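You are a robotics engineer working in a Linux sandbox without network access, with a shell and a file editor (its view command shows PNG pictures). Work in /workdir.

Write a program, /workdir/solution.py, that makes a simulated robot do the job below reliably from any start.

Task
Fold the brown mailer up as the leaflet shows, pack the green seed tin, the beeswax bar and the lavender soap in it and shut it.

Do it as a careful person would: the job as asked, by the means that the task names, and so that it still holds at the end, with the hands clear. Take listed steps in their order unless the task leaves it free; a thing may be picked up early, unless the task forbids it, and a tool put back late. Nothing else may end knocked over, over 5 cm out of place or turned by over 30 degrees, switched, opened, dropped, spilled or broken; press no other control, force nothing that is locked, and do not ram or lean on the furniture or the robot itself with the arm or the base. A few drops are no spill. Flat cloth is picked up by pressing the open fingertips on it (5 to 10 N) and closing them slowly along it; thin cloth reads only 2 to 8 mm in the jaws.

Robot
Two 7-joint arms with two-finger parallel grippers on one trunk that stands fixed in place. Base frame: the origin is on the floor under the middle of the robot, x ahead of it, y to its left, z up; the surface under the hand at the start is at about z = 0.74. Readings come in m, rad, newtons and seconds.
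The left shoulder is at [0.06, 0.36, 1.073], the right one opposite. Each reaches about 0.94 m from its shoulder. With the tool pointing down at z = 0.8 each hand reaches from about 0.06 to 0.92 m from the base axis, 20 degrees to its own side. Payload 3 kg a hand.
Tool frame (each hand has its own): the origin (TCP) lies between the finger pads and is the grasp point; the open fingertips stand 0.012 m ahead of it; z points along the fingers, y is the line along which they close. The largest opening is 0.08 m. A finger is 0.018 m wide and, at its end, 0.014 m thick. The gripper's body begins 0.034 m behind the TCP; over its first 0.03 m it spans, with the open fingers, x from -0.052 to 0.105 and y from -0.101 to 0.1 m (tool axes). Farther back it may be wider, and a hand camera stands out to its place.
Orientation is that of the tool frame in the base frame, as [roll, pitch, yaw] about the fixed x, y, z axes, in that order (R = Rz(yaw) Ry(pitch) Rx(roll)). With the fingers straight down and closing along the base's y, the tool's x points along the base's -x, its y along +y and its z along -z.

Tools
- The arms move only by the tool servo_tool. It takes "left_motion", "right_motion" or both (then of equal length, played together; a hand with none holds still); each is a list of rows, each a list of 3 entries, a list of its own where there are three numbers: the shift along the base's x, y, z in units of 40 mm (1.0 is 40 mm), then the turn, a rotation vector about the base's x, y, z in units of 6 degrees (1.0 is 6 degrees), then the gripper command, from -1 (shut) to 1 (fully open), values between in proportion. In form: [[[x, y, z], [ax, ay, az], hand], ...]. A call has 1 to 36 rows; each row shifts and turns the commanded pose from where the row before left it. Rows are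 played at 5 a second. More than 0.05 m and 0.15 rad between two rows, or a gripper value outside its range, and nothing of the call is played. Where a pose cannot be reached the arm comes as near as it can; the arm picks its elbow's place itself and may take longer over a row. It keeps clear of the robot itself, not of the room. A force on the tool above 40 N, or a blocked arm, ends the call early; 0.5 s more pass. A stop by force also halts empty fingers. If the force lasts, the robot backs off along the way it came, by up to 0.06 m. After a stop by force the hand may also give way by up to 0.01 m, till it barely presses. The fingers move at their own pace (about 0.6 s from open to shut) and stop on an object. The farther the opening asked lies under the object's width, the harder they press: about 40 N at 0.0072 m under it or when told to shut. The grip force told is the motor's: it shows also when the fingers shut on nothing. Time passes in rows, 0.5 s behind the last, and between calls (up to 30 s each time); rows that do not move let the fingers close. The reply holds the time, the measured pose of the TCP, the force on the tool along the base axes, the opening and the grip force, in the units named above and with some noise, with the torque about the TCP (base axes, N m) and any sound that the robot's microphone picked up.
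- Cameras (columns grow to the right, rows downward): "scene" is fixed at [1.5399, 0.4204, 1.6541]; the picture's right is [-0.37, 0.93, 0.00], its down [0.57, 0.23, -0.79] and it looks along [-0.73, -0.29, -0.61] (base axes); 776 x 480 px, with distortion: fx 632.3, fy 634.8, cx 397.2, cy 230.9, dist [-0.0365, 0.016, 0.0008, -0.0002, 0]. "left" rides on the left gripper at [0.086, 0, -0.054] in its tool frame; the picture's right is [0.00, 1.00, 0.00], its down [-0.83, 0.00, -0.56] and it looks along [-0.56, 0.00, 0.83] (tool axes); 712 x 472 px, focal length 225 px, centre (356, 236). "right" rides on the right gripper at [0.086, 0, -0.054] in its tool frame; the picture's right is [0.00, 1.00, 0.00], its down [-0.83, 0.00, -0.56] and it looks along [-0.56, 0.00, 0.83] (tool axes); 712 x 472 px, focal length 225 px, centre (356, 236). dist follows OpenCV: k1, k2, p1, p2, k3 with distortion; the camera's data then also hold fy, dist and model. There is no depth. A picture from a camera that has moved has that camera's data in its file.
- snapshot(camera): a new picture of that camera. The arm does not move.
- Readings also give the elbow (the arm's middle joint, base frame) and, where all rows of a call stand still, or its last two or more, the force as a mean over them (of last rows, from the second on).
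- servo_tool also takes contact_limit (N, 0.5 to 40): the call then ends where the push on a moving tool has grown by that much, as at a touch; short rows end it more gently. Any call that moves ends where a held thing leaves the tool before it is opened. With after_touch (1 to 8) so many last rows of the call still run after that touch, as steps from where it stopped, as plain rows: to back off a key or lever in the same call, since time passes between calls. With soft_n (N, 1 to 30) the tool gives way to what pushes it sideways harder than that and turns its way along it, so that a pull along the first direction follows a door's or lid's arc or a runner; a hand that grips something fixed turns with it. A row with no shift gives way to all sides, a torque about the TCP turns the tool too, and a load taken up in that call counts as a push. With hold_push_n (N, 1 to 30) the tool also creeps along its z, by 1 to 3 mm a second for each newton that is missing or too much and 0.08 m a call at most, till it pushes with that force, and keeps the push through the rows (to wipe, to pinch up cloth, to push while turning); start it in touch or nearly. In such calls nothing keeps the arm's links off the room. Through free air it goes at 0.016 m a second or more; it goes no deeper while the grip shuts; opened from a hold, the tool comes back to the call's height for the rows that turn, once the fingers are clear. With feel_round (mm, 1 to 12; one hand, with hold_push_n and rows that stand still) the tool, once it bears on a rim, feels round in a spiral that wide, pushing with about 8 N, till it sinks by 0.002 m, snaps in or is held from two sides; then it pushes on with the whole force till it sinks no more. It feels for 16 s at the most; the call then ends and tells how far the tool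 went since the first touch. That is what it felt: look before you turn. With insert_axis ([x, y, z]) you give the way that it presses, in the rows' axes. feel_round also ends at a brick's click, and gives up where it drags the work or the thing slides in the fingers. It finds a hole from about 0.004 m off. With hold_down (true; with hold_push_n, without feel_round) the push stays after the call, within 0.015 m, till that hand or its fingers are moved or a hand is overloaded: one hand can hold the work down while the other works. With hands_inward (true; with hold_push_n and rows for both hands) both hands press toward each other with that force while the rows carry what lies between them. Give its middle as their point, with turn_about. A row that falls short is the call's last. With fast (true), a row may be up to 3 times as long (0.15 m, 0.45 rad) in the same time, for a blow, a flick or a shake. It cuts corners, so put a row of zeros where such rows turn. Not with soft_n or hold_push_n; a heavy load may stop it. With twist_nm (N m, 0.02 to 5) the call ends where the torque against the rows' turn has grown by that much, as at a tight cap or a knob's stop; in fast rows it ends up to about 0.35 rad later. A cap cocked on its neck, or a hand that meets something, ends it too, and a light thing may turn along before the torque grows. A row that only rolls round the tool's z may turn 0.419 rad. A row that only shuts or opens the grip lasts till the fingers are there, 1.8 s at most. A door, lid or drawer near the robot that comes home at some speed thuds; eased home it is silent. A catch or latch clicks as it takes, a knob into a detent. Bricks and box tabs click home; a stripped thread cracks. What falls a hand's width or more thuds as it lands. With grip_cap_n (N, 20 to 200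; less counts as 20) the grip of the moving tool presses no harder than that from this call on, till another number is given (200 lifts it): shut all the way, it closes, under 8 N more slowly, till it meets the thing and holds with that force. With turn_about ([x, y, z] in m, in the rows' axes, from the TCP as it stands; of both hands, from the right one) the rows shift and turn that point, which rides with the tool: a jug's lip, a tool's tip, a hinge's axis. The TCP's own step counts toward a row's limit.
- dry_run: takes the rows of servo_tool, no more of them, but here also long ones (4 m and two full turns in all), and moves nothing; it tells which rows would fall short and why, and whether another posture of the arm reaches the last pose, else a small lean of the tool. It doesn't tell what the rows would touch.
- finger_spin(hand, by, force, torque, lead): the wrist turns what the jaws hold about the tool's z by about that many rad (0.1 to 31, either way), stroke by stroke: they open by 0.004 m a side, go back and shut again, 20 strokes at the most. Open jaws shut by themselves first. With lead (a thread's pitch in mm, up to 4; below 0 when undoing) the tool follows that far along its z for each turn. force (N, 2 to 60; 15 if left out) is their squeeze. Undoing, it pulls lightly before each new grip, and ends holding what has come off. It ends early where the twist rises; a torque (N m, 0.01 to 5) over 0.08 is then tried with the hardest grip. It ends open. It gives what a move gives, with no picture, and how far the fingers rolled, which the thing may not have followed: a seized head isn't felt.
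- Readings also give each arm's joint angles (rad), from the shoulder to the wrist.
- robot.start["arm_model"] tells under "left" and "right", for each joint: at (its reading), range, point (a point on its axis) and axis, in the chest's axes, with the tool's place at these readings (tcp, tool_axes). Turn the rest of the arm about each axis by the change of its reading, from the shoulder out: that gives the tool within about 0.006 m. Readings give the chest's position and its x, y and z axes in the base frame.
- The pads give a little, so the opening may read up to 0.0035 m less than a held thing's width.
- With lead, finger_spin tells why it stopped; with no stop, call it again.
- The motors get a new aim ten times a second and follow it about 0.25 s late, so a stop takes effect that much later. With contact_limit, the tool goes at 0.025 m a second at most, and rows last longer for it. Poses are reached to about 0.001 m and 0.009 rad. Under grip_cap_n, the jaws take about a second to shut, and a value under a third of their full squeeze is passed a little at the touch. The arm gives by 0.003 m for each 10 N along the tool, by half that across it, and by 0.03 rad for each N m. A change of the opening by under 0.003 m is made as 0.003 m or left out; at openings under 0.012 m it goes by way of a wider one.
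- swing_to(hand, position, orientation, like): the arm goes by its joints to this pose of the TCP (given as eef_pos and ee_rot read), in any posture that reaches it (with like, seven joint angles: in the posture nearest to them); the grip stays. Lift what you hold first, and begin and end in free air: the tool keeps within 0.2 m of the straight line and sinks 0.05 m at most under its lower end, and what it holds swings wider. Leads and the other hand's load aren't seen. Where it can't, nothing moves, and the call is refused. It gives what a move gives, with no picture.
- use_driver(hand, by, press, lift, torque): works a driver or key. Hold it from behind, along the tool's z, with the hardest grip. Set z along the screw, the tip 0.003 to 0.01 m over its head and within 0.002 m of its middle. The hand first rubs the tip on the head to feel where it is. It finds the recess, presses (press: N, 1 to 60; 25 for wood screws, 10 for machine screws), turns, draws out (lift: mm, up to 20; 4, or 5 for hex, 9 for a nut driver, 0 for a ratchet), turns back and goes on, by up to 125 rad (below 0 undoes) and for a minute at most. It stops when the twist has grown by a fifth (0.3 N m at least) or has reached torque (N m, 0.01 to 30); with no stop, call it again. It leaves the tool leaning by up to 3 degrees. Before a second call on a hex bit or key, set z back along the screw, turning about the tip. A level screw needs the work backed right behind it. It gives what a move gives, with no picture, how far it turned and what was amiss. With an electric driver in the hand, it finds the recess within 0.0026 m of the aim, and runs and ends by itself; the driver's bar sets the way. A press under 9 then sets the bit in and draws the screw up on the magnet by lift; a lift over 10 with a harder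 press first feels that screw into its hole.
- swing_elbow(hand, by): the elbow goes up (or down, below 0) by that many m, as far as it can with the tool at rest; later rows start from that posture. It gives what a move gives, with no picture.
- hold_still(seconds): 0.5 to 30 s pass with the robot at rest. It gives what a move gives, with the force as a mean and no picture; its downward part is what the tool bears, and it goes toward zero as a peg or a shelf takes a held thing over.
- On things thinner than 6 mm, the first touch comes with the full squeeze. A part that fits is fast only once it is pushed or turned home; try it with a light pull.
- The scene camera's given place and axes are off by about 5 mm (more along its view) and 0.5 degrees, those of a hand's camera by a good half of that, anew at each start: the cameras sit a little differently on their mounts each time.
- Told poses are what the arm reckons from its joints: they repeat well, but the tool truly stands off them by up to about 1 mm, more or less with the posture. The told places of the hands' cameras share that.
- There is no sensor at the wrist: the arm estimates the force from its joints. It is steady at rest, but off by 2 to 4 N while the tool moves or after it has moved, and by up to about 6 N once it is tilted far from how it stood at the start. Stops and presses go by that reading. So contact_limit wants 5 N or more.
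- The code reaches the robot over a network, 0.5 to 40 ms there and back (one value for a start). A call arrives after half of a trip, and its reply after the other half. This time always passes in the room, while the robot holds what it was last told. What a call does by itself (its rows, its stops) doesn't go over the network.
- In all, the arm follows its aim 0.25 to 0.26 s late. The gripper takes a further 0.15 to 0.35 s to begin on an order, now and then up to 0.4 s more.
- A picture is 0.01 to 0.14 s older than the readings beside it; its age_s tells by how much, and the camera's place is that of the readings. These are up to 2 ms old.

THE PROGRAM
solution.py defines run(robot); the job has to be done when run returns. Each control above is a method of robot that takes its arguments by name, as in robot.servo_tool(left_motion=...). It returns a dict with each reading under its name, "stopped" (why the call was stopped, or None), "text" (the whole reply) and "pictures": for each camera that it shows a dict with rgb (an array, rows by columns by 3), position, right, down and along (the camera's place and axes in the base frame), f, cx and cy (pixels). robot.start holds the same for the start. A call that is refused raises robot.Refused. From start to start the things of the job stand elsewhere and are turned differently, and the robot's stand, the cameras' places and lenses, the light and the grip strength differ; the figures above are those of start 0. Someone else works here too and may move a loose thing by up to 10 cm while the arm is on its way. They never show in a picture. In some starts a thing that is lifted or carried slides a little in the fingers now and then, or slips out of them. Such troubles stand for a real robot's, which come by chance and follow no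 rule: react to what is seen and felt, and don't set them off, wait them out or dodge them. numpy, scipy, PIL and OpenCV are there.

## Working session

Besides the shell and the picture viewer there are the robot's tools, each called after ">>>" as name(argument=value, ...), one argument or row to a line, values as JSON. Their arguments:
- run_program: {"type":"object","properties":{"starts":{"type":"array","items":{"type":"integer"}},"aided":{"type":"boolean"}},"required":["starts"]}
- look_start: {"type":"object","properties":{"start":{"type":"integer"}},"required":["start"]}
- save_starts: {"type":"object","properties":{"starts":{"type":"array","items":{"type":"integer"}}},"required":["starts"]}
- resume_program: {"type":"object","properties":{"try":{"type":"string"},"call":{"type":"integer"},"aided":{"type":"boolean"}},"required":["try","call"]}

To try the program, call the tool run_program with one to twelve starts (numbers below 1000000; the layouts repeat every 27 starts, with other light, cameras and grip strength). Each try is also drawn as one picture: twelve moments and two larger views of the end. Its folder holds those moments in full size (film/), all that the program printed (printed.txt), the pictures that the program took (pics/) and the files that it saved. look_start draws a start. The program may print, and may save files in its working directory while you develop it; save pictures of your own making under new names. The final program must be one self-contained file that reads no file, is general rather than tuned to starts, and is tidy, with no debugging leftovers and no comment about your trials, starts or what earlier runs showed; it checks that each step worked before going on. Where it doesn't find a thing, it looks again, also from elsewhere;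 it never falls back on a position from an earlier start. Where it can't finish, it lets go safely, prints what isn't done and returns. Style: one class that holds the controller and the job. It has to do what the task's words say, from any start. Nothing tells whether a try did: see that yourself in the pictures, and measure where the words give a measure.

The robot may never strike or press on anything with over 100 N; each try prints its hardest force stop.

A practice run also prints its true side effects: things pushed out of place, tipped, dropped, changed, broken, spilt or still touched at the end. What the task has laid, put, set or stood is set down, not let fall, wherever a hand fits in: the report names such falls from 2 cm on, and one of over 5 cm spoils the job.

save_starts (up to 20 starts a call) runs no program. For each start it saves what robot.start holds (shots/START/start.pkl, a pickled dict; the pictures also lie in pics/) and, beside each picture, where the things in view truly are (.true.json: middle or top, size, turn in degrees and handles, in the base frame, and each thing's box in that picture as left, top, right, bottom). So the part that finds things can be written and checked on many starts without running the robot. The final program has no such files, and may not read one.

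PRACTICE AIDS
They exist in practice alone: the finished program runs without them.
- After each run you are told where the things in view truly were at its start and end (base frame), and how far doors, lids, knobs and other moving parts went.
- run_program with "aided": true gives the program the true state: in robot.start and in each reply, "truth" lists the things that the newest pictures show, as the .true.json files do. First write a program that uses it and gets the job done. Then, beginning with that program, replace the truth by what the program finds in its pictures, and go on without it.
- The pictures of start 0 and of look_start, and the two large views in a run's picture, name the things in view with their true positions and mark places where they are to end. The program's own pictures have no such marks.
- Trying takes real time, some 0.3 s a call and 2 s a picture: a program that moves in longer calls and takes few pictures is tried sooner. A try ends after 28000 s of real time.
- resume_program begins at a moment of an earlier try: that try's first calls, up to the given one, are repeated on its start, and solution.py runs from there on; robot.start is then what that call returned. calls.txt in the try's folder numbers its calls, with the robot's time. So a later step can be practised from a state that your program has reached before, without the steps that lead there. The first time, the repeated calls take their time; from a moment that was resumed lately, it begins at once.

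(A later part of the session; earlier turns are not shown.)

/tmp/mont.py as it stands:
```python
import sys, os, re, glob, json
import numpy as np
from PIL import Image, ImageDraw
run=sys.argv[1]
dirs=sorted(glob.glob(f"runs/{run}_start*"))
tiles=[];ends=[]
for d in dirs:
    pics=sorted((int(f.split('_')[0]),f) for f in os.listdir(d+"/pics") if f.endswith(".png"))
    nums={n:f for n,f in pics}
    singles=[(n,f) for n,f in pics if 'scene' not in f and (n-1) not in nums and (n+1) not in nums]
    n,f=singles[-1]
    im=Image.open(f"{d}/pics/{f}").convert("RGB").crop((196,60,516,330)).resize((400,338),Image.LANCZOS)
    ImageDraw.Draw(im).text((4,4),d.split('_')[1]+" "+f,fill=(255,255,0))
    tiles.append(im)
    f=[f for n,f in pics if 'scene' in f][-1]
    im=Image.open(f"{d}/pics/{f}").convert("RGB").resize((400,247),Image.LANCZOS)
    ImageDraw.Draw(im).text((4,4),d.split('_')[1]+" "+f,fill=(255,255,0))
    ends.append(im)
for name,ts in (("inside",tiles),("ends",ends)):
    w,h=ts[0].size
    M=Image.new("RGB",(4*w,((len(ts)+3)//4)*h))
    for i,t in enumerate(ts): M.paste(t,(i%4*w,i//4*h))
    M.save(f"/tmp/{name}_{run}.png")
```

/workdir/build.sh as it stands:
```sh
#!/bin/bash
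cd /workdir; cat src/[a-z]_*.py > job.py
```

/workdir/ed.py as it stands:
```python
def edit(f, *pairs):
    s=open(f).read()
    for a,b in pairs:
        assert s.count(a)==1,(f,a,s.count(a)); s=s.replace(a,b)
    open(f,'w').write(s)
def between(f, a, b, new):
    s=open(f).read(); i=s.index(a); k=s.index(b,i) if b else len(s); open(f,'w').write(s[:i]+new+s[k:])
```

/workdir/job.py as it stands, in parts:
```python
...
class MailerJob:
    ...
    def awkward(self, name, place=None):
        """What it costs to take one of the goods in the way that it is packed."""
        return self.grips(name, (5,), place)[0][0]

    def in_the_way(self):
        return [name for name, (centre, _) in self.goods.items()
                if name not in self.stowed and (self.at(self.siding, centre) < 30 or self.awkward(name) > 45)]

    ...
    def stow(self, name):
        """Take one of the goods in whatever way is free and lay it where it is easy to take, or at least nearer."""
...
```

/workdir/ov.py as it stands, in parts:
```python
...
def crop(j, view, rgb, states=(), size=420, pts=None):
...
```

```bash
cd /workdir
for r in 146 159 160 49; do echo "== $r"; sed -n '/== step 13/,$p' runs/104_start$r/log.txt | grep "STOW\|TROUBLE" | cut -c1-190; grep -o "leaflet[XY]=[-0-9]*" runs/104_start$r/log.txt | sort | uniq -c | tr '\n' ' '; echo; grep "== step [12] " runs/104_start$r/log.txt | tr '\n' ' '; echo; grep "passed its limit" runs/104_start$r/log.txt | cut -c1-220; done
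```

```text
== 146
TROUBLE RuntimeError('laid at [280.1 -81.5   0. ] 235') put_in:2067<pack:1187
TROUBLE RuntimeError('laid at [283.3 -92.8   0. ] 39') put_in:2067<pack:1187
STOW beeswax bar at [283.2 -92.6   0. ] awkward 179
STOWED at [251.9 -27.3   0. ] awkward 2
TROUBLE RuntimeError('laid at [262.3 -97.9   0. ] 242') put_in:2067<pack:1187
STOW lavender soap at [264.4 -95.8   0. ] awkward 137
STOWED at [249.6 -99.3   0. ] awkward 2
     15 leafletX=539       5 leafletX=540      15 leafletY=-228       1 leafletY=-231       5 leafletY=-232 
== step 1 making room at call 12 == step 2 laying the blank out at call 89 
== 159
TROUBLE RuntimeError('no blocked place') put_in:2066<pack:1187
TROUBLE RuntimeError('laid at [ 488.6 -182.7    0. ] 191') put_in:2067<pack:1187
STOW beeswax bar at [ 490.7 -183.6    0. ] awkward 87
STOWED at [321.8 -93.5   0. ] awkward 2
TROUBLE RuntimeError('laid at [ 459.9 -189.7    0. ] 194') put_in:2067<pack:1187
STOW lavender soap at [ 460.8 -189.7    0. ] awkward 92
STOWED at [320.8 -94.    0. ] awkward 2
     20 leafletX=569      20 leafletY=-328 
== step 1 making room at call 12 == step 2 laying the blank out at call 61 
  123 169s rub_front_up:1507<fold_front:1521<tried:1912 l [-25.3  13.5   6.4] e[1.  0.9 8.2] F[-0.7 -1.2  0.9] g0.0 | r [  31.  -112.4   26.1] e[ 1.  -7.4 -6.1] F[-0.6 -0.7  0.1] g0.0 fw=7 y=10 STOP stopped in row 19 (le
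== 160
TROUBLE RuntimeError('laid at [495.6  33.4   0. ] 1') put_in:2067<pack:1187
STOW green seed tin at [494.5  34.2   0. ] awkward 75
STOWED at [265.1 103.    0. ] awkward 2
TROUBLE RuntimeError('laid at [322.6 -37.7   0. ] 222') put_in:2067<pack:1187
STOW beeswax bar at [320.5 -37.6   0. ] awkward 98
STOWED at [287.3 -70.4   0. ] awkward 2
TROUBLE RuntimeError('laid at [315.  -69.5   0. ] 278') put_in:2067<pack:1187
STOW lavender soap at [311.8 -68.8   0. ] awkward 95
STOWED at [283.8  21.2   0. ] awkward 2
     21 leafletX=602       6 leafletY=-114       1 leafletY=-116      15 leafletY=-117 
== step 1 making room at call 12 == step 2 laying the blank out at call 113 
== 49
TROUBLE ValueError('a pose is out of reach') move:414<go:437<shift:446<travel:541<travel:2075<put_in:2067<pack:1187
TROUBLE RuntimeError('laid at [ 478.8 -221.4    0. ] 185') put_in:2067<pack:1187
STOW beeswax bar at [ 477.6 -222.     0. ] awkward 86
STOWED at [282.3  28.5   0. ] awkward 2
TROUBLE RuntimeError('stopped (left hand): the held thing left the tool; the commanded pose is now the measured one') travel:534<travel:2075<come:551<put_in:1215<put_in:2068<pack:1187
TROUBLE RuntimeError('no free way for the right hand') travel:543<travel:2075<travel:547<travel:2075<put_in:2067<pack:1187
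TROUBLE RuntimeError('stopped in row 4 (left hand): the held thing left the tool; the commanded pose is now the measured one') still_held:1102<put_in:1214<put_in:2068<pack:1187
     22 leafletX=553      22 leafletY=-383 
== step 1 making room at call 12 == step 2 laying the blank out at call 47 
```

```bash
cd /workdir && ./build.sh && diff bak/solution_101.py job.py; awk '{ if (length($0)>136) print FILENAME": "FNR": "length($0) }' job.py; python3 -m pyflakes job.py 2>&1 | head
```

```text
168a169
>         self.fumbled = []
324c325
<         return (np.linalg.norm(these[:, None, :3] - those[:, :3], axis=2) - those[:, 3]).min(1) - these[:, 3]
---
>         return (np.linalg.norm(these[:, None, :3] - those[:, :3], axis=2) - those[:, 3]).min(1, initial=np.inf) - these[:, 3]
980a982,983
>         if np.linalg.norm(seen[0] - was) > 25:
>             self.stowed.discard(name)
1023a1027,1031
>     def standing_card(self):
>         """Spheres of no size along the rims of the panels that stand up from the table."""
>         card = self.card_points()
>         return np.c_[card, np.zeros(len(card))][card[:, 2] > 8]
> 
1025c1033
<         """Ways to take one of the goods, as it lies or at another place: cost, hand, world pose and the width in the jaws."""
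---
>         """Ways to take one of the goods, as it lies or at another place: cost, hand, world pose and how wide it may read."""
1028,1029c1036
<         card = self.card_points()
<         card = np.c_[card, np.zeros(len(card))][card[:, 2] > 8]
---
>         card = self.standing_card()
1039,1040c1046
<             from_card = self.apart(self.hand_at(tip, axes, gap), card).min() if len(card) else np.inf
<             room = min(self.hand_room(tip, axes, gap, but=[name]), from_card)
---
>             room = min(self.hand_room(tip, axes, gap, but=[name]), self.apart(self.hand_at(tip, axes, gap), card).min())
1042c1048,1049
<             cost = 0.3 * abs(lean) + 0.6 * abs(skew) + inset + 8 * (quarter % 2) + 3 * max(0, 12 - room) + 40 * blind
---
>             cost = 0.3 * abs(lean) + 0.6 * abs(skew) + inset + 8 * (quarter % 2) + max(0, 36 - 3 * room, 48 - 9 * room) + 40 * blind
>             failed = [hand for hand, was, were in self.fumbled if np.linalg.norm(was - tip) < 20 and np.abs(were - axes).max() < 0.1]
1044,1046c1051,1053
<                 spare = self.spare_reach(hand, tip, axes)
<                 across = max(0, -SIDE[hand] * centre[1]) / 20
<                 options.append((cost + across + max(0, 25 - spare) ** 2 / 12, hand, (tip, axes, gap), width))
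---
>                 strain = max(0, 25 - self.spare_reach(hand, tip, axes)) ** 2 / 12 + max(0, -SIDE[hand] * centre[1]) / 20
>                 options.append((cost + strain + 4 * (len(failed) + failed.count(hand)), hand, (tip, axes, gap),
>                                 (width - 5.5, width + 3.5 + 0.3 * abs(skew))))
1054a1062,1064
>                 if name not in self.stowed and self.awkward(name) > 55:
>                     self.stow(name)
>                     continue
1057,1059c1067,1070
<             options = [(cost + (later[hand] + self.effort(hand, [raised(pose, 70), pose])) / 3, hand, pose, width)
<                        for side in HANDS for cost, hand, pose, width in [grip for grip in grips if grip[1] == side][:4]]
<             _, hand, (tip, axes, gap), width = min(options, key=lambda option: option[0])
---
>             options = [(cost + (later[hand] + self.effort(hand, [raised(pose, 70), pose])) / 3, hand, pose, widths)
>                        for side in HANDS for cost, hand, pose, widths in [grip for grip in grips if grip[1] == side][:4]]
>             _, hand, (tip, axes, gap), (least, most) = min(options, key=lambda option: option[0])
>             self.fumbled.append((hand, tip, axes))
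1076,1077c1087,1089
<                 if abs(self.opening(hand) - width + 1) < 4.5:
<                     self.held = name
---
>                 if least < self.opening(hand) < most:
>                     self.held, self.fumbled = name, []
>                     self.stowed.discard(name)
1111c1123
<         """Move the goods out of the way of the work; one that lies far off is drawn nearer first, if that helps."""
---
>         """Move the goods out of the way of the work, the nearest first."""
1115,1128c1127
<             name = min(self.in_the_way(), key=lambda name: np.linalg.norm(self.goods[name][0]))
<             hand, hold = self.pick(name, (0, -15, -28, -36, -42))
<             lean, options = np.degrees(np.arccos(min(1, -hold[1][2, 2]))), []
<             for rank, spot in enumerate(self.spots(hand, lean)):
<                 options += [(cost + 6 * rank, *more) for cost, *more in self.carries(hand, hold, spot)]
<                 if min(option[0] for option in options) < 40:
<                     break
<             _, way, place = min(options, key=lambda option: option[0])
<             self.still_held(hand, self.go(hand, *way[:-1], raised(way[-1], 10), step=25))
<             self.set_down(hand)
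<             if lean < 10 or np.linalg.norm(place[0] - self.goods[name][0]) < 20:
<                 self.stowed.add(name)
<             self.goods[name], self.held = place, None
<             self.look_at_good(name, hand)
---
>             self.stow(min(self.in_the_way(), key=lambda name: np.linalg.norm(self.goods[name][0])))
1130a1130,1145
>     def stow(self, name):
>         """Take one of the goods in whatever way is free and lay it where it is easy to take, or at least nearer."""
>         hand, hold = self.pick(name, (0, -15, -28, -36, -42))
>         lean, options = np.degrees(np.arccos(min(1, -hold[1][2, 2]))), []
>         for rank, spot in enumerate(self.spots(hand, lean)):
>             options += [(cost + 6 * rank, *more) for cost, *more in self.carries(hand, hold, spot)]
>             if min(option[0] for option in options) < 40:
>                 break
>         _, way, place = min(options, key=lambda option: option[0])
>         self.still_held(hand, self.go(hand, *way[:-1], raised(way[-1], 10), step=25))
>         self.set_down(hand)
>         if lean < 10 or np.linalg.norm(place[0] - self.goods[name][0]) < 20:
>             self.stowed.add(name)
>         self.goods[name], self.held = place, None
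>         self.look_at_good(name, hand)
> 
1135c1150,1151
<         free = np.min([self.support - 38, self.room(PLANE, GOODS) - 90, *others], 0)
---
>         box = [np.linalg.norm(PLANE - self.centre, axis=2) - 230] if self.locked else []
>         free = np.min([self.support - 38, self.room(PLANE, GOODS) - 90, *others, *box], 0)
1143c1159
<             yield spot + 3 * self.at(self.footprint(), spot) * UP
---
>             yield spot + 3 * (not box and self.at(self.footprint(), spot)) * UP
1149,1150c1165,1166
<         around = self.surroundings(hand)
<         bend = (self.work_place[0] - (centre + spot) / 2) * (np.linalg.norm(spot - centre) > 250)
---
>         around, card = self.surroundings(hand), self.standing_card()
>         bend = (self.work_place[0] - (centre + spot) / 2) * (np.linalg.norm(spot - centre) > 250 and not self.locked)
1157a1174
>             room = min(room, *(self.apart(self.hand_at(*pose, hold[2] + 30), card).min() for pose in way[1:]))
python3.13: No module named pyflakes
```

```bash
cd /workdir && cp job.py solution.py && python3 -c "import solution" && for r in 146 160; do echo "== $r"; grep -n -v "^--" runs/104_start$r/log.txt | grep -B3 -A1 "leaflet[XY]=" | tail -n +4 | cut -c1-210; done
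```

```text
== 146
--
545:  596 GOOD green seed tin [280.1 -80.8   0. ] 55 moved 3.4 ERR [0.1 0.2 0. ] -0 t0
546:  597 1034s pick:1082<put_in:1213<put_in:2068 l [ 265.1 -375.7   31.3] e[-1.1  0.4  0.6] F[-0.3  0.   0.9] g64.6  
547:  598 GOOD green seed tin [280.  -80.7   0. ] 55 moved 0.4 ERR [-0.   0.3  0. ] -0 t0
548:  599 1036s pick:1083<put_in:1213<put_in:2068 l [ 265.9 -375.6    8. ] e[-0.1  0.6  1.2] F[-1.3  0.1  3.5] g64.6 leafletY=-231 
549:  600 GOOD green seed tin [280.1 -80.7   0. ] 55 moved 0.3 ERR [0.1 0.3 0. ] -0 t0
== 160
--
208:  222 314s recover:1892<recover:2080<tried:1912 l [-64.5  84.7   6.7] e[-0.1  0.2  0. ] F[-0.2  0.2  3.6] g0.0 | r [ 63.9 -60.3  36.7] e[ 0.2 -0.1  0. ] F[-1.   0.1  1.5] g36.0  
209:  223 316s wait:457<recover:1893<recover:2080 l [-64.5  84.7   6.7] e[-0.1  0.2  0. ] F[-0.3  0.3  3.3] g0.0 | r [ 63.9 -60.3  36.7] e[ 0.2 -0.1  0. ] F[-1.2  0.4  1.2] g36.0  
210:  224 317s grip:454<grip:2044<let_go:480 r [ 63.9 -60.3  36.7] e[ 0.2 -0.1  0. ] F[-1.  -0.5  1.2] g52.0  
211:  225 319s let_go:481<recover:1900<recover:2080 r [ 41.7 -76.2 111.3] e[ 0.2 -0.8 -0.7] F[ 0.4 -2.5 -0.5] g52.0 leafletY=-116 
212:  226 323s grip:454<grip:2044<let_go:482 r [ 41.6 -76.2 111.5] e[ 0.1 -0.8 -0.5] F[ 0.3 -2.6 -0.1] g0.0  
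```

```bash
cd /workdir && grep "STAND_OFF" runs/104_start146/log.txt | cut -c1-120; grep "PLAN" runs/104_start*/log.txt | sed 's/PLAN.*leaflet/ /' | cut -c1-160
```

```text
STAND_OFF green seed tin awkward 47->47 from [ 643.8  201.2 -447.5] by [0. 0. 0.]
STAND_OFF beeswax bar awkward 179->179 from [ 643.9  201.1 -447.4] by [0. 0. 0.]
STAND_OFF beeswax bar awkward 2->2 from [ 643.9  201.1 -447.4] by [0. 0. 0.]
STAND_OFF lavender soap awkward 137->137 from [ 643.9  201.1 -447.4] by [0. 0. 0.]
STAND_OFF lavender soap awkward 2->2 from [ 643.9  201.1 -447.4] by [0. 0. 0.]
runs/104_start146/log.txt:    (array([ 552., -130.,    0.]), 172) err [   0.8   -2.4 -873. ]
runs/104_start159/log.txt:    (array([ 556., -230.,    0.]), -170) err [  -4.2   -2.3 -873. ]
runs/104_start160/log.txt:    (array([592., -18.,   0.]), -176) err [   3.3    0.  -873. ]
runs/104_start49/log.txt:    (array([ 560., -286.,    0.]), 174) err [   3.2   -0.7 -873. ]
```

```bash
cd /workdir && cat > /tmp/e3.py <<'E'
from ed import *
edit('src/e_goods.py',
('''            cost = 0.3 * abs(lean) + 0.6 * abs(skew) + inset + 8 * (quarter % 2) + max(0, 36 - 3 * room, 48 - 9 * room) + 40 * blind
''','''            cost = 0.3 * abs(lean) + 0.6 * abs(skew) + inset + 8 * (quarter % 2) + 40 * blind
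            cost += max(0, 36 - 3 * room, 80 - 9 * room)
'''),
('''                if name not in self.stowed and self.awkward(name) > 55:
''','''                if name not in self.stowed and self.blocked(name):
'''),
('''    def in_the_way(self):
''','''    def blocked(self, name):
        return self.awkward(name) > 45

    def in_the_way(self):
'''),
('''< 30 or self.awkward(name) > 45)]''','''< 30 or self.blocked(name))]'''))
E
PYTHONPATH=.:$PYTHONPATH python3 /tmp/e3.py && ./build.sh && cp job.py solution.py && python3 -c "import solution" && cp solution.py bak/solution_105.py && rm -rf bak/src_105 && cp -r src bak/src_105 && timeout 100 python3 mock2.py 30 52 106 | cut -c1-200
```

```text
30 green seed tin 4/13 awkward 65 at [ 289. -227.    0.] room 59/59
     stow grip cost 7 room 11 -> [ 252. -174.    0.] awkward 2
 3 packing the green seed [613.  87. -90.] c28 2s 
52 beeswax bar 6/16 awkward 151 at [336. -87.   0.] room 54/54
     stow grip cost 13 room 13 -> [296. -86.   0.] awkward 2
25 packing the beeswax ba [ 553.  305. -100.] c31 2s 
106 beeswax bar 5/25 awkward 223 at [ 339. -103.    0.] room 52/52
     stow grip cost 20 room 13 -> [ 296. -102.    0.] awkward 53
     stow grip cost 8 room 38 -> [ 296. -102.    0.] awkward 2
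25 packing the beeswax ba [ 553.  305. -100.] c42 3s 
```

>>> run_program(
  starts=[308,321,322],
)

```text
start 308: the program ran to its end; ended at 1220 s after 743 calls; force stops 1, the hardest at 40 N; side effects: none; picture: runs/105_start308/film.png
truly, at the start (base frame, m): brown mailer middle [0.576, 0.144, 0.741], turned 179.0 degrees; green seed tin middle [0.823, -0.004, 0.748], turned -89.0 degrees; brown mailer inside top [0.576, 0.14, 0.743], turned 179.0 degrees; beeswax bar middle [0.896, 0.141, 0.748], turned 151.0 degrees; lavender soap middle [0.303, 0.074, 0.749], turned 75.0 degrees; mailer leaflet middle [0.539, -0.228, 0.873], turned 173.0 degrees; brown mailer front wall middle [0.577, 0.224, 0.741], turned to 0.0 degrees (shut 90.0, open 0.0); brown mailer right front ear middle [0.465, 0.225, 0.741], turned to -0.0 degrees (shut 90.0, open 0.0); brown mailer left front ear middle [0.69, 0.221, 0.741], turned to -0.0 degrees (shut 90.0, open 0.0); brown mailer right outer wall middle [0.453, 0.146, 0.741], turned to -0.0 degrees (shut 90.0, open 0.0); brown mailer right wall top middle [0.421, 0.146, 0.741], turned to -0.0 degrees (shut 90.0, open 0.0); brown mailer tuck flap middle [0.572, -0.091, 0.741], turned to -0.0 degrees (shut 90.0, open 0.0); brown mailer right inner wall middle [0.39, 0.147, 0.741], turned to -0.0 degrees (shut 90.0, open 0.0); brown mailer left outer wall middle [0.698, 0.142, 0.741], turned to -0.0 degrees (shut 90.0, open 0.0); brown mailer left lid wing middle [0.676, -0.017, 0.741], turned to 0.0 degrees (shut 90.0, open 0.0); brown mailer lid middle [0.573, -0.015, 0.741], turned to -0.0 degrees (shut 90.0, open 0.0)
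truly, at the end (base frame, m): brown mailer middle [0.56, 0.115, 0.741], turned 1.0 degrees; mailer leaflet middle [0.539, -0.228, 0.873], turned 173.0 degrees; brown mailer left wall top middle [0.47, 0.114, 0.8], turned to 89.5 degrees (shut 90.0, open 0.0); brown mailer back wall middle [0.559, 0.166, 0.771], turned to 90.8 degrees (shut 90.0, open 0.0); brown mailer lid middle [0.56, 0.115, 0.797], turned to 91.5 degrees (shut 90.0, open 0.0); brown mailer front wall middle [0.561, 0.063, 0.77], turned to 89.4 degrees (shut 90.0, open 0.0); brown mailer left inner wall middle [0.473, 0.114, 0.771], turned to 89.8 degrees (shut 90.0, open 0.0); brown mailer left outer wall middle [0.466, 0.114, 0.771], turned to 89.5 degrees (shut 90.0, open 0.0); brown mailer right wall top middle [0.65, 0.116, 0.8], turned to 89.3 degrees (shut 90.0, open 0.0); brown mailer right lid wing middle [0.641, 0.117, 0.776], turned to 92.4 degrees (shut 90.0, open 0.0); brown mailer right inner wall middle [0.646, 0.116, 0.771], turned to 90.0 degrees (shut 90.0, open 0.0); brown mailer right outer wall middle [0.653, 0.116, 0.771], turned to 89.5 degrees (shut 90.0, open 0.0)
truly, parts that move: brown mailer front wall turns from 90 (shut) to 0 (open) degrees: 0 at the start, 0 to 144.7 on the way, 89.4 at the end; brown mailer right front ear turns from 90 (shut) to 0 (open) degrees: -0 at the start, -18.7 to 162.5 on the way, 89.5 at the end; brown mailer left front ear turns from 90 (shut) to 0 (open) degrees: -0 at the start, -18.7 to 161.2 on the way, 89.4 at the end; brown mailer right outer wall turns from 90 (shut) to 0 (open) degrees: -0 at the start, -0 to 90.6 on the way, 89.5 at the end; brown mailer right wall top turns from 90 (shut) to 0 (open) degrees: -0 at the start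, -0.1 to 98.9 on the way, 89.3 at the end; brown mailer tuck flap turns from 90 (shut) to 0 (open) degrees: -0 at the start, -2.8 to 116.6 on the way, 88.1 at the end; brown mailer right inner wall turns from 90 (shut) to 0 (open) degrees: -0 at the start, -0 to 107.8 on the way, 90 at the end; brown mailer left outer wall turns from 90 (shut) to 0 (open) degrees: -0 at the start, -0 to 91.6 on the way, 89.5 at the end
laying the blank out: stopped in row 6 (left hand): the force on the tool passed its limit at 40 N (the readings are from after the stop); the commanded pose is now the measured one
The mailer is folded, packed and shut.

start 321: the program ran to its end; ended at 1229 s after 744 calls; force stops 2, the hardest at 40 N; side effects: none; picture: runs/105_start321/film.png
truly, at the start (base frame, m): brown mailer middle [0.573, -0.05, 0.741], turned 29.0 degrees; green seed tin middle [0.815, 0.108, 0.748], turned -62.0 degrees; brown mailer inside top [0.571, -0.047, 0.743], turned 29.0 degrees; beeswax bar middle [0.866, -0.021, 0.748], turned 130.0 degrees; lavender soap middle [0.274, 0.087, 0.749], turned 59.0 degrees; mailer leaflet middle [0.569, -0.328, 0.873], turned -169.0 degrees; brown mailer left front ear middle [0.512, -0.173, 0.741], turned to -0.0 degrees (shut 90.0, open 0.0); brown mailer front wall middle [0.611, -0.12, 0.741], turned to 0.0 degrees (shut 90.0, open 0.0); brown mailer left outer wall middle [0.465, -0.109, 0.741], turned to -0.0 degrees (shut 90.0, open 0.0); brown mailer left wall top middle [0.437, -0.124, 0.741], turned to -0.0 degrees (shut 90.0, open 0.0); brown mailer left inner wall middle [0.409, -0.14, 0.741], turned to -0.0 degrees (shut 90.0, open 0.0); brown mailer left back ear middle [0.436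, -0.035, 0.741], turned to 0.0 degrees (shut 90.0, open 0.0); brown mailer right front ear middle [0.709, -0.065, 0.741], turned to -0.0 degrees (shut 90.0, open 0.0); brown mailer right lid wing middle [0.587, 0.14, 0.741], turned to 0.0 degrees (shut 90.0, open 0.0); brown mailer back wall middle [0.534, 0.021, 0.741], turned to -0.0 degrees (shut 90.0, open 0.0); brown mailer tuck flap middle [0.46, 0.156, 0.741], turned to -0.0 degrees (shut 90.0, open 0.0)
truly, at the end (base frame, m): brown mailer middle [0.559, 0.061, 0.741], turned 0.0 degrees; mailer leaflet middle [0.569, -0.328, 0.873], turned -169.0 degrees; brown mailer left wall top middle [0.469, 0.06, 0.8], turned to 90.2 degrees (shut 90.0, open 0.0); brown mailer back wall middle [0.559, 0.112, 0.771], turned to 90.8 degrees (shut 90.0, open 0.0); brown mailer front wall middle [0.56, 0.009, 0.77], turned to 89.3 degrees (shut 90.0, open 0.0); brown mailer lid middle [0.559, 0.061, 0.798], turned to 91.5 degrees (shut 90.0, open 0.0); brown mailer tuck flap middle [0.56, 0.012, 0.77], turned to 88.0 degrees (shut 90.0, open 0.0); brown mailer left lid wing middle [0.479, 0.061, 0.776], turned to 93.4 degrees (shut 90.0, open 0.0); brown mailer left outer wall middle [0.466, 0.06, 0.771], turned to 89.5 degrees (shut 90.0, open 0.0); brown mailer right wall top middle [0.65, 0.061, 0.799], turned to 92.6 degrees (shut 90.0, open 0.0); brown mailer right inner wall middle [0.646, 0.061, 0.771], turned to 86.7 degrees (shut 90.0, open 0.0); brown mailer right outer wall middle [0.653, 0.061, 0.771], turned to 89.5 degrees (shut 90.0, open 0.0)
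truly, parts that move: brown mailer left front ear turns from 90 (shut) to 0 (open) degrees: -0 at the start, -22.7 to 162.8 on the way, 89.5 at the end; brown mailer front wall turns from 90 (shut) to 0 (open) degrees: 0 at the start, 0 to 146.2 on the way, 89.3 at the end; brown mailer left outer wall turns from 90 (shut) to 0 (open) degrees: -0 at the start, -0 to 90.8 on the way, 89.5 at the end; brown mailer left wall top turns from 90 (shut) to 0 (open) degrees: -0 at the start, -0 to 97.6 on the way, 90.2 at the end; brown mailer left inner wall turns from 90 (shut) to 0 (open) degrees: -0 at the start, -0 to 105.2 on the way, 89 at the end; brown mailer left back ear turns from 90 (shut) to 0 (open) degrees: 0 at the start, -48.1 to 160.1 on the way, 89.4 at the end; brown mailer right front ear turns from 90 (shut) to 0 (open) degrees: -0 at the start, -22.7 to 165 on the way, 89.4 at the end; brown mailer right lid wing turns from 90 (shut) to 0 (open) degrees: 0 at the start, -1 to 156.8 on the way, 93.4 at the end
making room: the beeswax bar slipped out of the jaws
packing the green seed tin: stopped (right hand): the held thing left the tool; the commanded pose is now the measured one
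packing the beeswax bar: stopped (left hand): the held thing left the tool; the commanded pose is now the measured one
The mailer is folded, packed and shut.

start 322: the program ran to its end; ended at 1395 s after 847 calls; force stops 2, the hardest at 40 N; side effects: none; picture: runs/105_start322/film.png
truly, at the start (base frame, m): brown mailer middle [0.589, 0.232, 0.741], turned 22.0 degrees; green seed tin middle [0.917, 0.14, 0.748], turned -47.0 degrees; brown mailer inside top [0.588, 0.236, 0.743], turned 22.0 degrees; beeswax bar middle [0.875, 0.278, 0.748], turned -87.0 degrees; lavender soap middle [0.344, 0.26, 0.749], turned -139.0 degrees; mailer leaflet middle [0.602, -0.114, 0.873], turned -177.0 degrees; brown mailer tuck flap middle [0.502, 0.45, 0.741], turned to -0.0 degrees (shut 90.0, open 0.0); brown mailer lid middle [0.53, 0.38, 0.741], turned to -0.0 degrees (shut 90.0, open 0.0); brown mailer left lid wing middle [0.434, 0.342, 0.741], turned to 0.0 degrees (shut 90.0, open 0.0); brown mailer back wall middle [0.559, 0.307, 0.741], turned to -0.0 degrees (shut 90.0, open 0.0); brown mailer right lid wing middle [0.626, 0.419, 0.741], turned to 0.0 degrees (shut 90.0, open 0.0); brown mailer left back ear middle [0.456, 0.264, 0.741], turned to 0.0 degrees (shut 90.0, open 0.0); brown mailer right back ear middle [0.664, 0.347, 0.741], turned to 0.0 degrees (shut 90.0, open 0.0); brown mailer left outer wall middle [0.475, 0.187, 0.741], turned to -0.0 degrees (shut 90.0, open 0.0); brown mailer left front ear middle [0.514, 0.117, 0.741], turned to -0.0 degrees (shut 90.0, open 0.0); brown mailer front wall middle [0.619, 0.157, 0.741], turned to 0.0 degrees (shut 90.0, open 0.0)
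truly, at the end (base frame, m): mailer leaflet middle [0.602, -0.115, 0.873], turned -177.0 degrees; brown mailer back wall middle [0.488, 0.216, 0.771], turned to 90.3 degrees (shut 90.0, open 0.0); brown mailer left wall top middle [0.398, 0.164, 0.799], turned to 92.4 degrees (shut 90.0, open 0.0); brown mailer lid middle [0.488, 0.166, 0.798], turned to 91.5 degrees (shut 90.0, open 0.0); brown mailer front wall middle [0.488, 0.112, 0.77], turned to 89.2 degrees (shut 90.0, open 0.0); brown mailer tuck flap middle [0.488, 0.116, 0.771], turned to 88.0 degrees (shut 90.0, open 0.0); brown mailer left inner wall middle [0.402, 0.164, 0.771], turned to 86.9 degrees (shut 90.0, open 0.0); brown mailer left outer wall middle [0.395, 0.164, 0.771], turned to 89.5 degrees (shut 90.0, open 0.0); brown mailer right wall top middle [0.579, 0.164, 0.8], turned to 87.4 degrees (shut 90.0, open 0.0); brown mailer right lid wing middle [0.569, 0.166, 0.777], turned to 93.6 degrees (shut 90.0, open 0.0); brown mailer right inner wall middle [0.575, 0.164, 0.772], turned to 91.8 degrees (shut 90.0, open 0.0); brown mailer right outer wall middle [0.582, 0.164, 0.771], turned to 89.5 degrees (shut 90.0, open 0.0)
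truly, parts that move: brown mailer tuck flap turns from 90 (shut) to 0 (open) degrees: -0 at the start, -1.9 to 114.9 on the way, 88 at the end; brown mailer lid turns from 90 (shut) to 0 (open) degrees: -0 at the start, -47.8 to 91.5 on the way, 91.5 at the end; brown mailer left lid wing turns from 90 (shut) to 0 (open) degrees: 0 at the start, 0 to 159.9 on the way, 95 at the end; brown mailer back wall turns from 90 (shut) to 0 (open) degrees: -0 at the start, -0 to 153.6 on the way, 90.3 at the end; brown mailer right lid wing turns from 90 (shut) to 0 (open) degrees: 0 at the start, -1.3 to 157.2 on the way, 93.6 at the end; brown mailer left back ear turns from 90 (shut) to 0 (open) degrees: 0 at the start, -49 to 162.5 on the way, 89.5 at the end; brown mailer right back ear turns from 90 (shut) to 0 (open) degrees: 0 at the start, -49 to 163.7 on the way, 89.5 at the end; brown mailer left outer wall turns from 90 (shut) to 0 (open) degrees: -0 at the start, -0 to 90.9 on the way, 89.5 at the end
locking the left wall: stopped in row 1 (left hand): the force on the tool passed its limit at 40 N (the readings are from after the stop); the commanded pose is now the measured one
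locking the left wall: stopped in row 4 (left hand): the force on the tool passed its limit at 40 N (the readings are from after the stop); the commanded pose is now the measured one
locking the right wall: the right hand is held back
packing the green seed tin: stopped (left hand): the held thing left the tool; the commanded pose is now the measured one
packing the beeswax bar: the beeswax bar slipped out of the jaws
The mailer is folded, packed and shut.
```

```bash
cd /workdir && python3 /tmp/mont.py 105 && python3 - <<'E'
from PIL import Image
a,b=Image.open('/tmp/inside_105.png'),Image.open('/tmp/ends_105.png'); print(a.size,b.size)
a=a.crop(a.getbbox()); b=b.crop(b.getbbox())
M=Image.new('RGB',(max(a.width,b.width),a.height+b.height)); M.paste(a,(0,0)); M.paste(b,(0,a.height)); M.save('/tmp/both.png')
E
```

```text
(1600, 338) (1600, 247)
```

View /tmp/both.png

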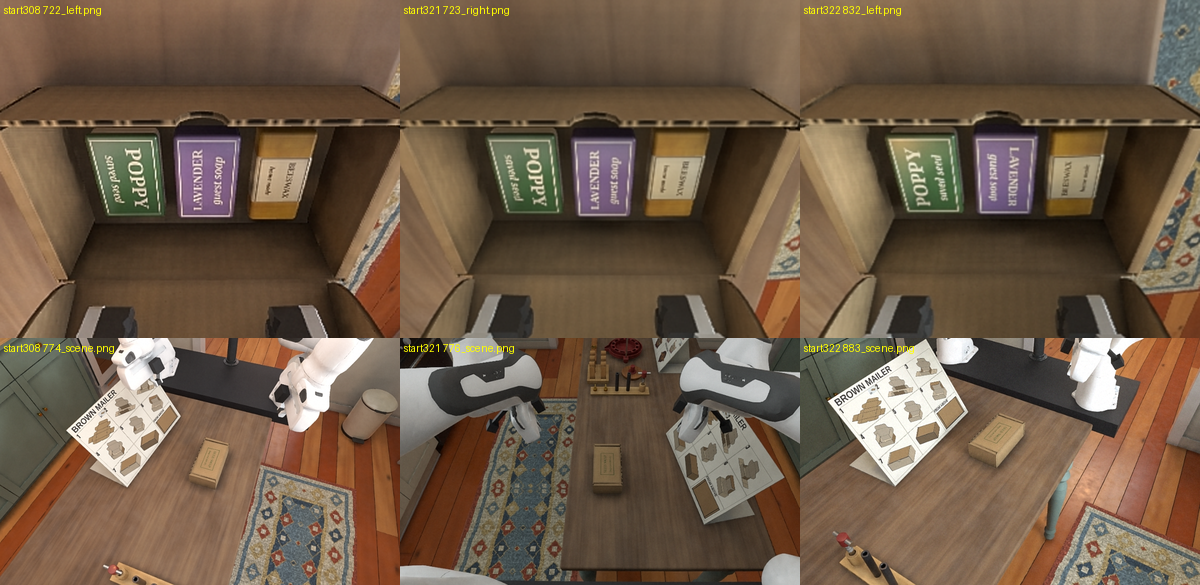

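>>> run_program(
  starts=[297,300,301,303,305,307,309,311,314,317,319,320],
)

```text
start 297: the program ran to its end; ended at 1204 s after 722 calls; force stops 0; side effects: none; picture: runs/106_start297/film.png
truly, at the start (base frame, m): brown mailer middle [0.638, -0.013, 0.741], turned 174.0 degrees; green seed tin middle [0.896, -0.129, 0.748], turned -173.0 degrees; brown mailer inside top [0.637, -0.017, 0.743], turned 174.0 degrees; beeswax bar middle [0.81, -0.166, 0.748], turned -101.0 degrees; lavender soap middle [0.43, 0.097, 0.749], turned -162.0 degrees; mailer leaflet middle [0.482, -0.362, 0.873], turned 177.0 degrees; brown mailer right front ear middle [0.533, 0.077, 0.741], turned to -0.0 degrees (shut 90.0, open 0.0); brown mailer right lid wing middle [0.519, -0.162, 0.741], turned to 0.0 degrees (shut 90.0, open 0.0); brown mailer front wall middle [0.645, 0.067, 0.741], turned to 0.0 degrees (shut 90.0, open 0.0); brown mailer right outer wall middle [0.516, -0.001, 0.741], turned to -0.0 degrees (shut 90.0, open 0.0); brown mailer right wall top middle [0.483, 0.002, 0.741], turned to -0.0 degrees (shut 90.0, open 0.0); brown mailer right back ear middle [0.518, -0.08, 0.741], turned to 0.0 degrees (shut 90.0, open 0.0); brown mailer right inner wall middle [0.452, 0.006, 0.741], turned to -0.0 degrees (shut 90.0, open 0.0); brown mailer lid middle [0.622, -0.171, 0.741], turned to -0.0 degrees (shut 90.0, open 0.0); brown mailer tuck flap middle [0.615, -0.246, 0.741], turned to -0.0 degrees (shut 90.0, open 0.0); brown mailer back wall middle [0.63, -0.093, 0.741], turned to -0.0 degrees (shut 90.0, open 0.0)
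truly, at the end (base frame, m): brown mailer middle [0.558, 0.037, 0.741], turned 1.0 degrees; mailer leaflet middle [0.482, -0.362, 0.873], turned 177.0 degrees; brown mailer left wall top middle [0.468, 0.035, 0.8], turned to 89.8 degrees (shut 90.0, open 0.0); brown mailer back wall middle [0.557, 0.088, 0.771], turned to 90.8 degrees (shut 90.0, open 0.0); brown mailer front wall middle [0.56, -0.015, 0.77], turned to 89.4 degrees (shut 90.0, open 0.0); brown mailer lid middle [0.558, 0.038, 0.797], turned to 91.5 degrees (shut 90.0, open 0.0); brown mailer left inner wall middle [0.472, 0.035, 0.771], turned to 89.5 degrees (shut 90.0, open 0.0); brown mailer left outer wall middle [0.465, 0.035, 0.771], turned to 89.5 degrees (shut 90.0, open 0.0); brown mailer right wall top middle [0.649, 0.039, 0.8], turned to 89.9 degrees (shut 90.0, open 0.0); brown mailer right lid wing middle [0.639, 0.04, 0.776], turned to 93.0 degrees (shut 90.0, open 0.0); brown mailer right inner wall middle [0.645, 0.039, 0.771], turned to 89.4 degrees (shut 90.0, open 0.0); brown mailer right outer wall middle [0.652, 0.039, 0.771], turned to 89.5 degrees (shut 90.0, open 0.0)
truly, parts that move: brown mailer right front ear turns from 90 (shut) to 0 (open) degrees: -0 at the start, -21.4 to 161.8 on the way, 89.5 at the end; brown mailer right lid wing turns from 90 (shut) to 0 (open) degrees: 0 at the start, -1 to 156.3 on the way, 93 at the end; brown mailer front wall turns from 90 (shut) to 0 (open) degrees: 0 at the start, -0.1 to 145.8 on the way, 89.4 at the end; brown mailer right outer wall turns from 90 (shut) to 0 (open) degrees: -0 at the start, -0 to 90.6 on the way, 89.5 at the end; brown mailer right wall top turns from 90 (shut) to 0 (open) degrees: -0 at the start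, -0 to 98.9 on the way, 89.9 at the end; brown mailer right back ear turns from 90 (shut) to 0 (open) degrees: 0 at the start, -42.7 to 161 on the way, 89.5 at the end; brown mailer right inner wall turns from 90 (shut) to 0 (open) degrees: -0 at the start, -0 to 110.6 on the way, 89.4 at the end; brown mailer lid turns from 90 (shut) to 0 (open) degrees: -0 at the start, -47 to 91.5 on the way, 91.5 at the end
making room: the beeswax bar slipped out of the jaws
packing the green seed tin: stopped (right hand): the held thing left the tool; the commanded pose is now the measured one
The mailer is folded, packed and shut.

start 300: the program ran to its end; ended at 1066 s after 593 calls; force stops 1, the hardest at 40 N; side effects: none; picture: runs/106_start300/film.png
truly, at the start (base frame, m): brown mailer middle [0.541, -0.034, 0.741], turned -46.0 degrees; green seed tin middle [0.839, 0.044, 0.748], turned 88.0 degrees; brown mailer inside top [0.544, -0.032, 0.743], turned -46.0 degrees; beeswax bar middle [0.805, -0.041, 0.748], turned -89.0 degrees; lavender soap middle [0.287, -0.095, 0.749], turned 170.0 degrees; mailer leaflet middle [0.562, -0.351, 0.873], turned -178.0 degrees; brown mailer left lid wing middle [0.585, 0.151, 0.741], turned to 0.0 degrees (shut 90.0, open 0.0); brown mailer lid middle [0.656, 0.076, 0.741], turned to -0.0 degrees (shut 90.0, open 0.0); brown mailer tuck flap middle [0.711, 0.128, 0.741], turned to -0.0 degrees (shut 90.0, open 0.0); brown mailer left back ear middle [0.521, 0.102, 0.741], turned to 0.0 degrees (shut 90.0, open 0.0); brown mailer right inner wall middle [0.67, -0.169, 0.741], turned to -0.0 degrees (shut 90.0, open 0.0); brown mailer back wall middle [0.6, 0.022, 0.741], turned to -0.0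 degrees (shut 90.0, open 0.0); brown mailer right front ear middle [0.562, -0.17, 0.741], turned to -0.0 degrees (shut 90.0, open 0.0); brown mailer right wall top middle [0.649, -0.146, 0.741], turned to -0.0 degrees (shut 90.0, open 0.0); brown mailer right outer wall middle [0.626, -0.123, 0.741], turned to -0.0 degrees (shut 90.0, open 0.0); brown mailer left outer wall middle [0.457, 0.054, 0.741], turned to -0.0 degrees (shut 90.0, open 0.0)
truly, at the end (base frame, m): brown mailer middle [0.56, 0.096, 0.741], turned 0.0 degrees; brown mailer left wall top middle [0.469, 0.095, 0.8], turned to 88.9 degrees (shut 90.0, open 0.0); brown mailer back wall middle [0.559, 0.147, 0.771], turned to 90.7 degrees (shut 90.0, open 0.0); brown mailer lid middle [0.56, 0.096, 0.798], turned to 91.5 degrees (shut 90.0, open 0.0); brown mailer front wall middle [0.56, 0.044, 0.77], turned to 89.3 degrees (shut 90.0, open 0.0); mailer leaflet middle [0.562, -0.351, 0.873], turned -178.0 degrees; brown mailer tuck flap middle [0.56, 0.047, 0.77], turned to 88.0 degrees (shut 90.0, open 0.0); brown mailer left inner wall middle [0.473, 0.095, 0.771], turned to 90.4 degrees (shut 90.0, open 0.0); brown mailer left outer wall middle [0.466, 0.095, 0.771], turned to 89.5 degrees (shut 90.0, open 0.0); brown mailer right wall top middle [0.65, 0.096, 0.8], turned to 90.3 degrees (shut 90.0, open 0.0); brown mailer right lid wing middle [0.64, 0.097, 0.777], turned to 94.5 degrees (shut 90.0, open 0.0); brown mailer right inner wall middle [0.646, 0.096, 0.771], turned to 89.0 degrees (shut 90.0, open 0.0); brown mailer right outer wall middle [0.653, 0.096, 0.771], turned to 89.5 degrees (shut 90.0, open 0.0)
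truly, parts that move: brown mailer left lid wing turns from 90 (shut) to 0 (open) degrees: 0 at the start, -0.1 to 157.8 on the way, 94.1 at the end; brown mailer lid turns from 90 (shut) to 0 (open) degrees: -0 at the start, -50 to 91.5 on the way, 91.5 at the end; brown mailer tuck flap turns from 90 (shut) to 0 (open) degrees: -0 at the start, -0.6 to 117.3 on the way, 88 at the end; brown mailer left back ear turns from 90 (shut) to 0 (open) degrees: 0 at the start, -40.2 to 161.7 on the way, 89.5 at the end; brown mailer right inner wall turns from 90 (shut) to 0 (open) degrees: -0 at the start, -0 to 109.4 on the way, 89 at the end; brown mailer back wall turns from 90 (shut) to 0 (open) degrees: -0 at the start, -0 to 151 on the way, 90.7 at the end; brown mailer right front ear turns from 90 (shut) to 0 (open) degrees: -0 at the start, -27.8 to 162.9 on the way, 89.4 at the end; brown mailer right wall top turns from 90 (shut) to 0 (open) degrees: -0 at the start, -0 to 98.9 on the way, 90.3 at the end
The mailer is folded, packed and shut.

start 301: the program ran to its end; ended at 1168 s after 680 calls; force stops 0; side effects: none; picture: runs/106_start301/film.png
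truly, at the start (base frame, m): brown mailer middle [0.632, 0.202, 0.741], turned -95.0 degrees; green seed tin middle [0.825, 0.456, 0.748], turned -132.0 degrees; brown mailer inside top [0.636, 0.201, 0.743], turned -95.0 degrees; beeswax bar middle [0.713, 0.502, 0.748], turned 57.0 degrees; lavender soap middle [0.784, -0.059, 0.749], turned -104.0 degrees; brown mailer left front ear middle [0.562, 0.32, 0.741], turned to -0.0 degrees (shut 90.0, open 0.0); brown mailer left inner wall middle [0.647, 0.387, 0.741], turned to -0.0 degrees (shut 90.0, open 0.0); brown mailer left wall top middle [0.644, 0.356, 0.741], turned to -0.0 degrees (shut 90.0, open 0.0); brass wing nut middle [0.628, 0.585, 0.764], turned -90.0 degrees; brown mailer left outer wall middle [0.642, 0.324, 0.741], turned to -0.0 degrees (shut 90.0, open 0.0); oak stave middle [0.612, 0.667, 0.8], turned -180.0 degrees; brown mailer front wall middle [0.552, 0.208, 0.741], turned to 0.0 degrees (shut 90.0, open 0.0); brass wing nut middle [0.68, 0.585, 0.764], turned -90.0 degrees; brown mailer right front ear middle [0.544, 0.096, 0.741], turned to -0.0 degrees (shut 90.0, open 0.0); oak stave middle [0.668, 0.667, 0.8], turned -180.0 degrees; black spacer tube middle [0.735, 0.585, 0.802], turned -90.0 degrees
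truly, at the end (base frame, m): brown mailer middle [0.655, 0.014, 0.741], turned 2.0 degrees; brown mailer left wall top middle [0.565, 0.011, 0.8], turned to 89.1 degrees (shut 90.0, open 0.0); brown mailer back wall middle [0.653, 0.065, 0.771], turned to 90.8 degrees (shut 90.0, open 0.0); brown mailer left lid wing middle [0.574, 0.013, 0.776], turned to 93.2 degrees (shut 90.0, open 0.0); brown mailer lid middle [0.655, 0.015, 0.797], turned to 91.5 degrees (shut 90.0, open 0.0); brown mailer front wall middle [0.657, -0.038, 0.77], turned to 89.2 degrees (shut 90.0, open 0.0); brown mailer left outer wall middle [0.562, 0.011, 0.771], turned to 89.5 degrees (shut 90.0, open 0.0); brown mailer left inner wall middle [0.569, 0.011, 0.771], turned to 90.2 degrees (shut 90.0, open 0.0); brown mailer tuck flap middle [0.657, -0.034, 0.77], turned to 88.0 degrees (shut 90.0, open 0.0); brown mailer right wall top middle [0.745, 0.017, 0.8], turned to 88.5 degrees (shut 90.0, open 0.0); brown mailer right inner wall middle [0.741, 0.017, 0.772], turned to 90.8 degrees (shut 90.0, open 0.0); brown mailer right outer wall middle [0.749, 0.017, 0.771], turned to 89.5 degrees (shut 90.0, open 0.0)
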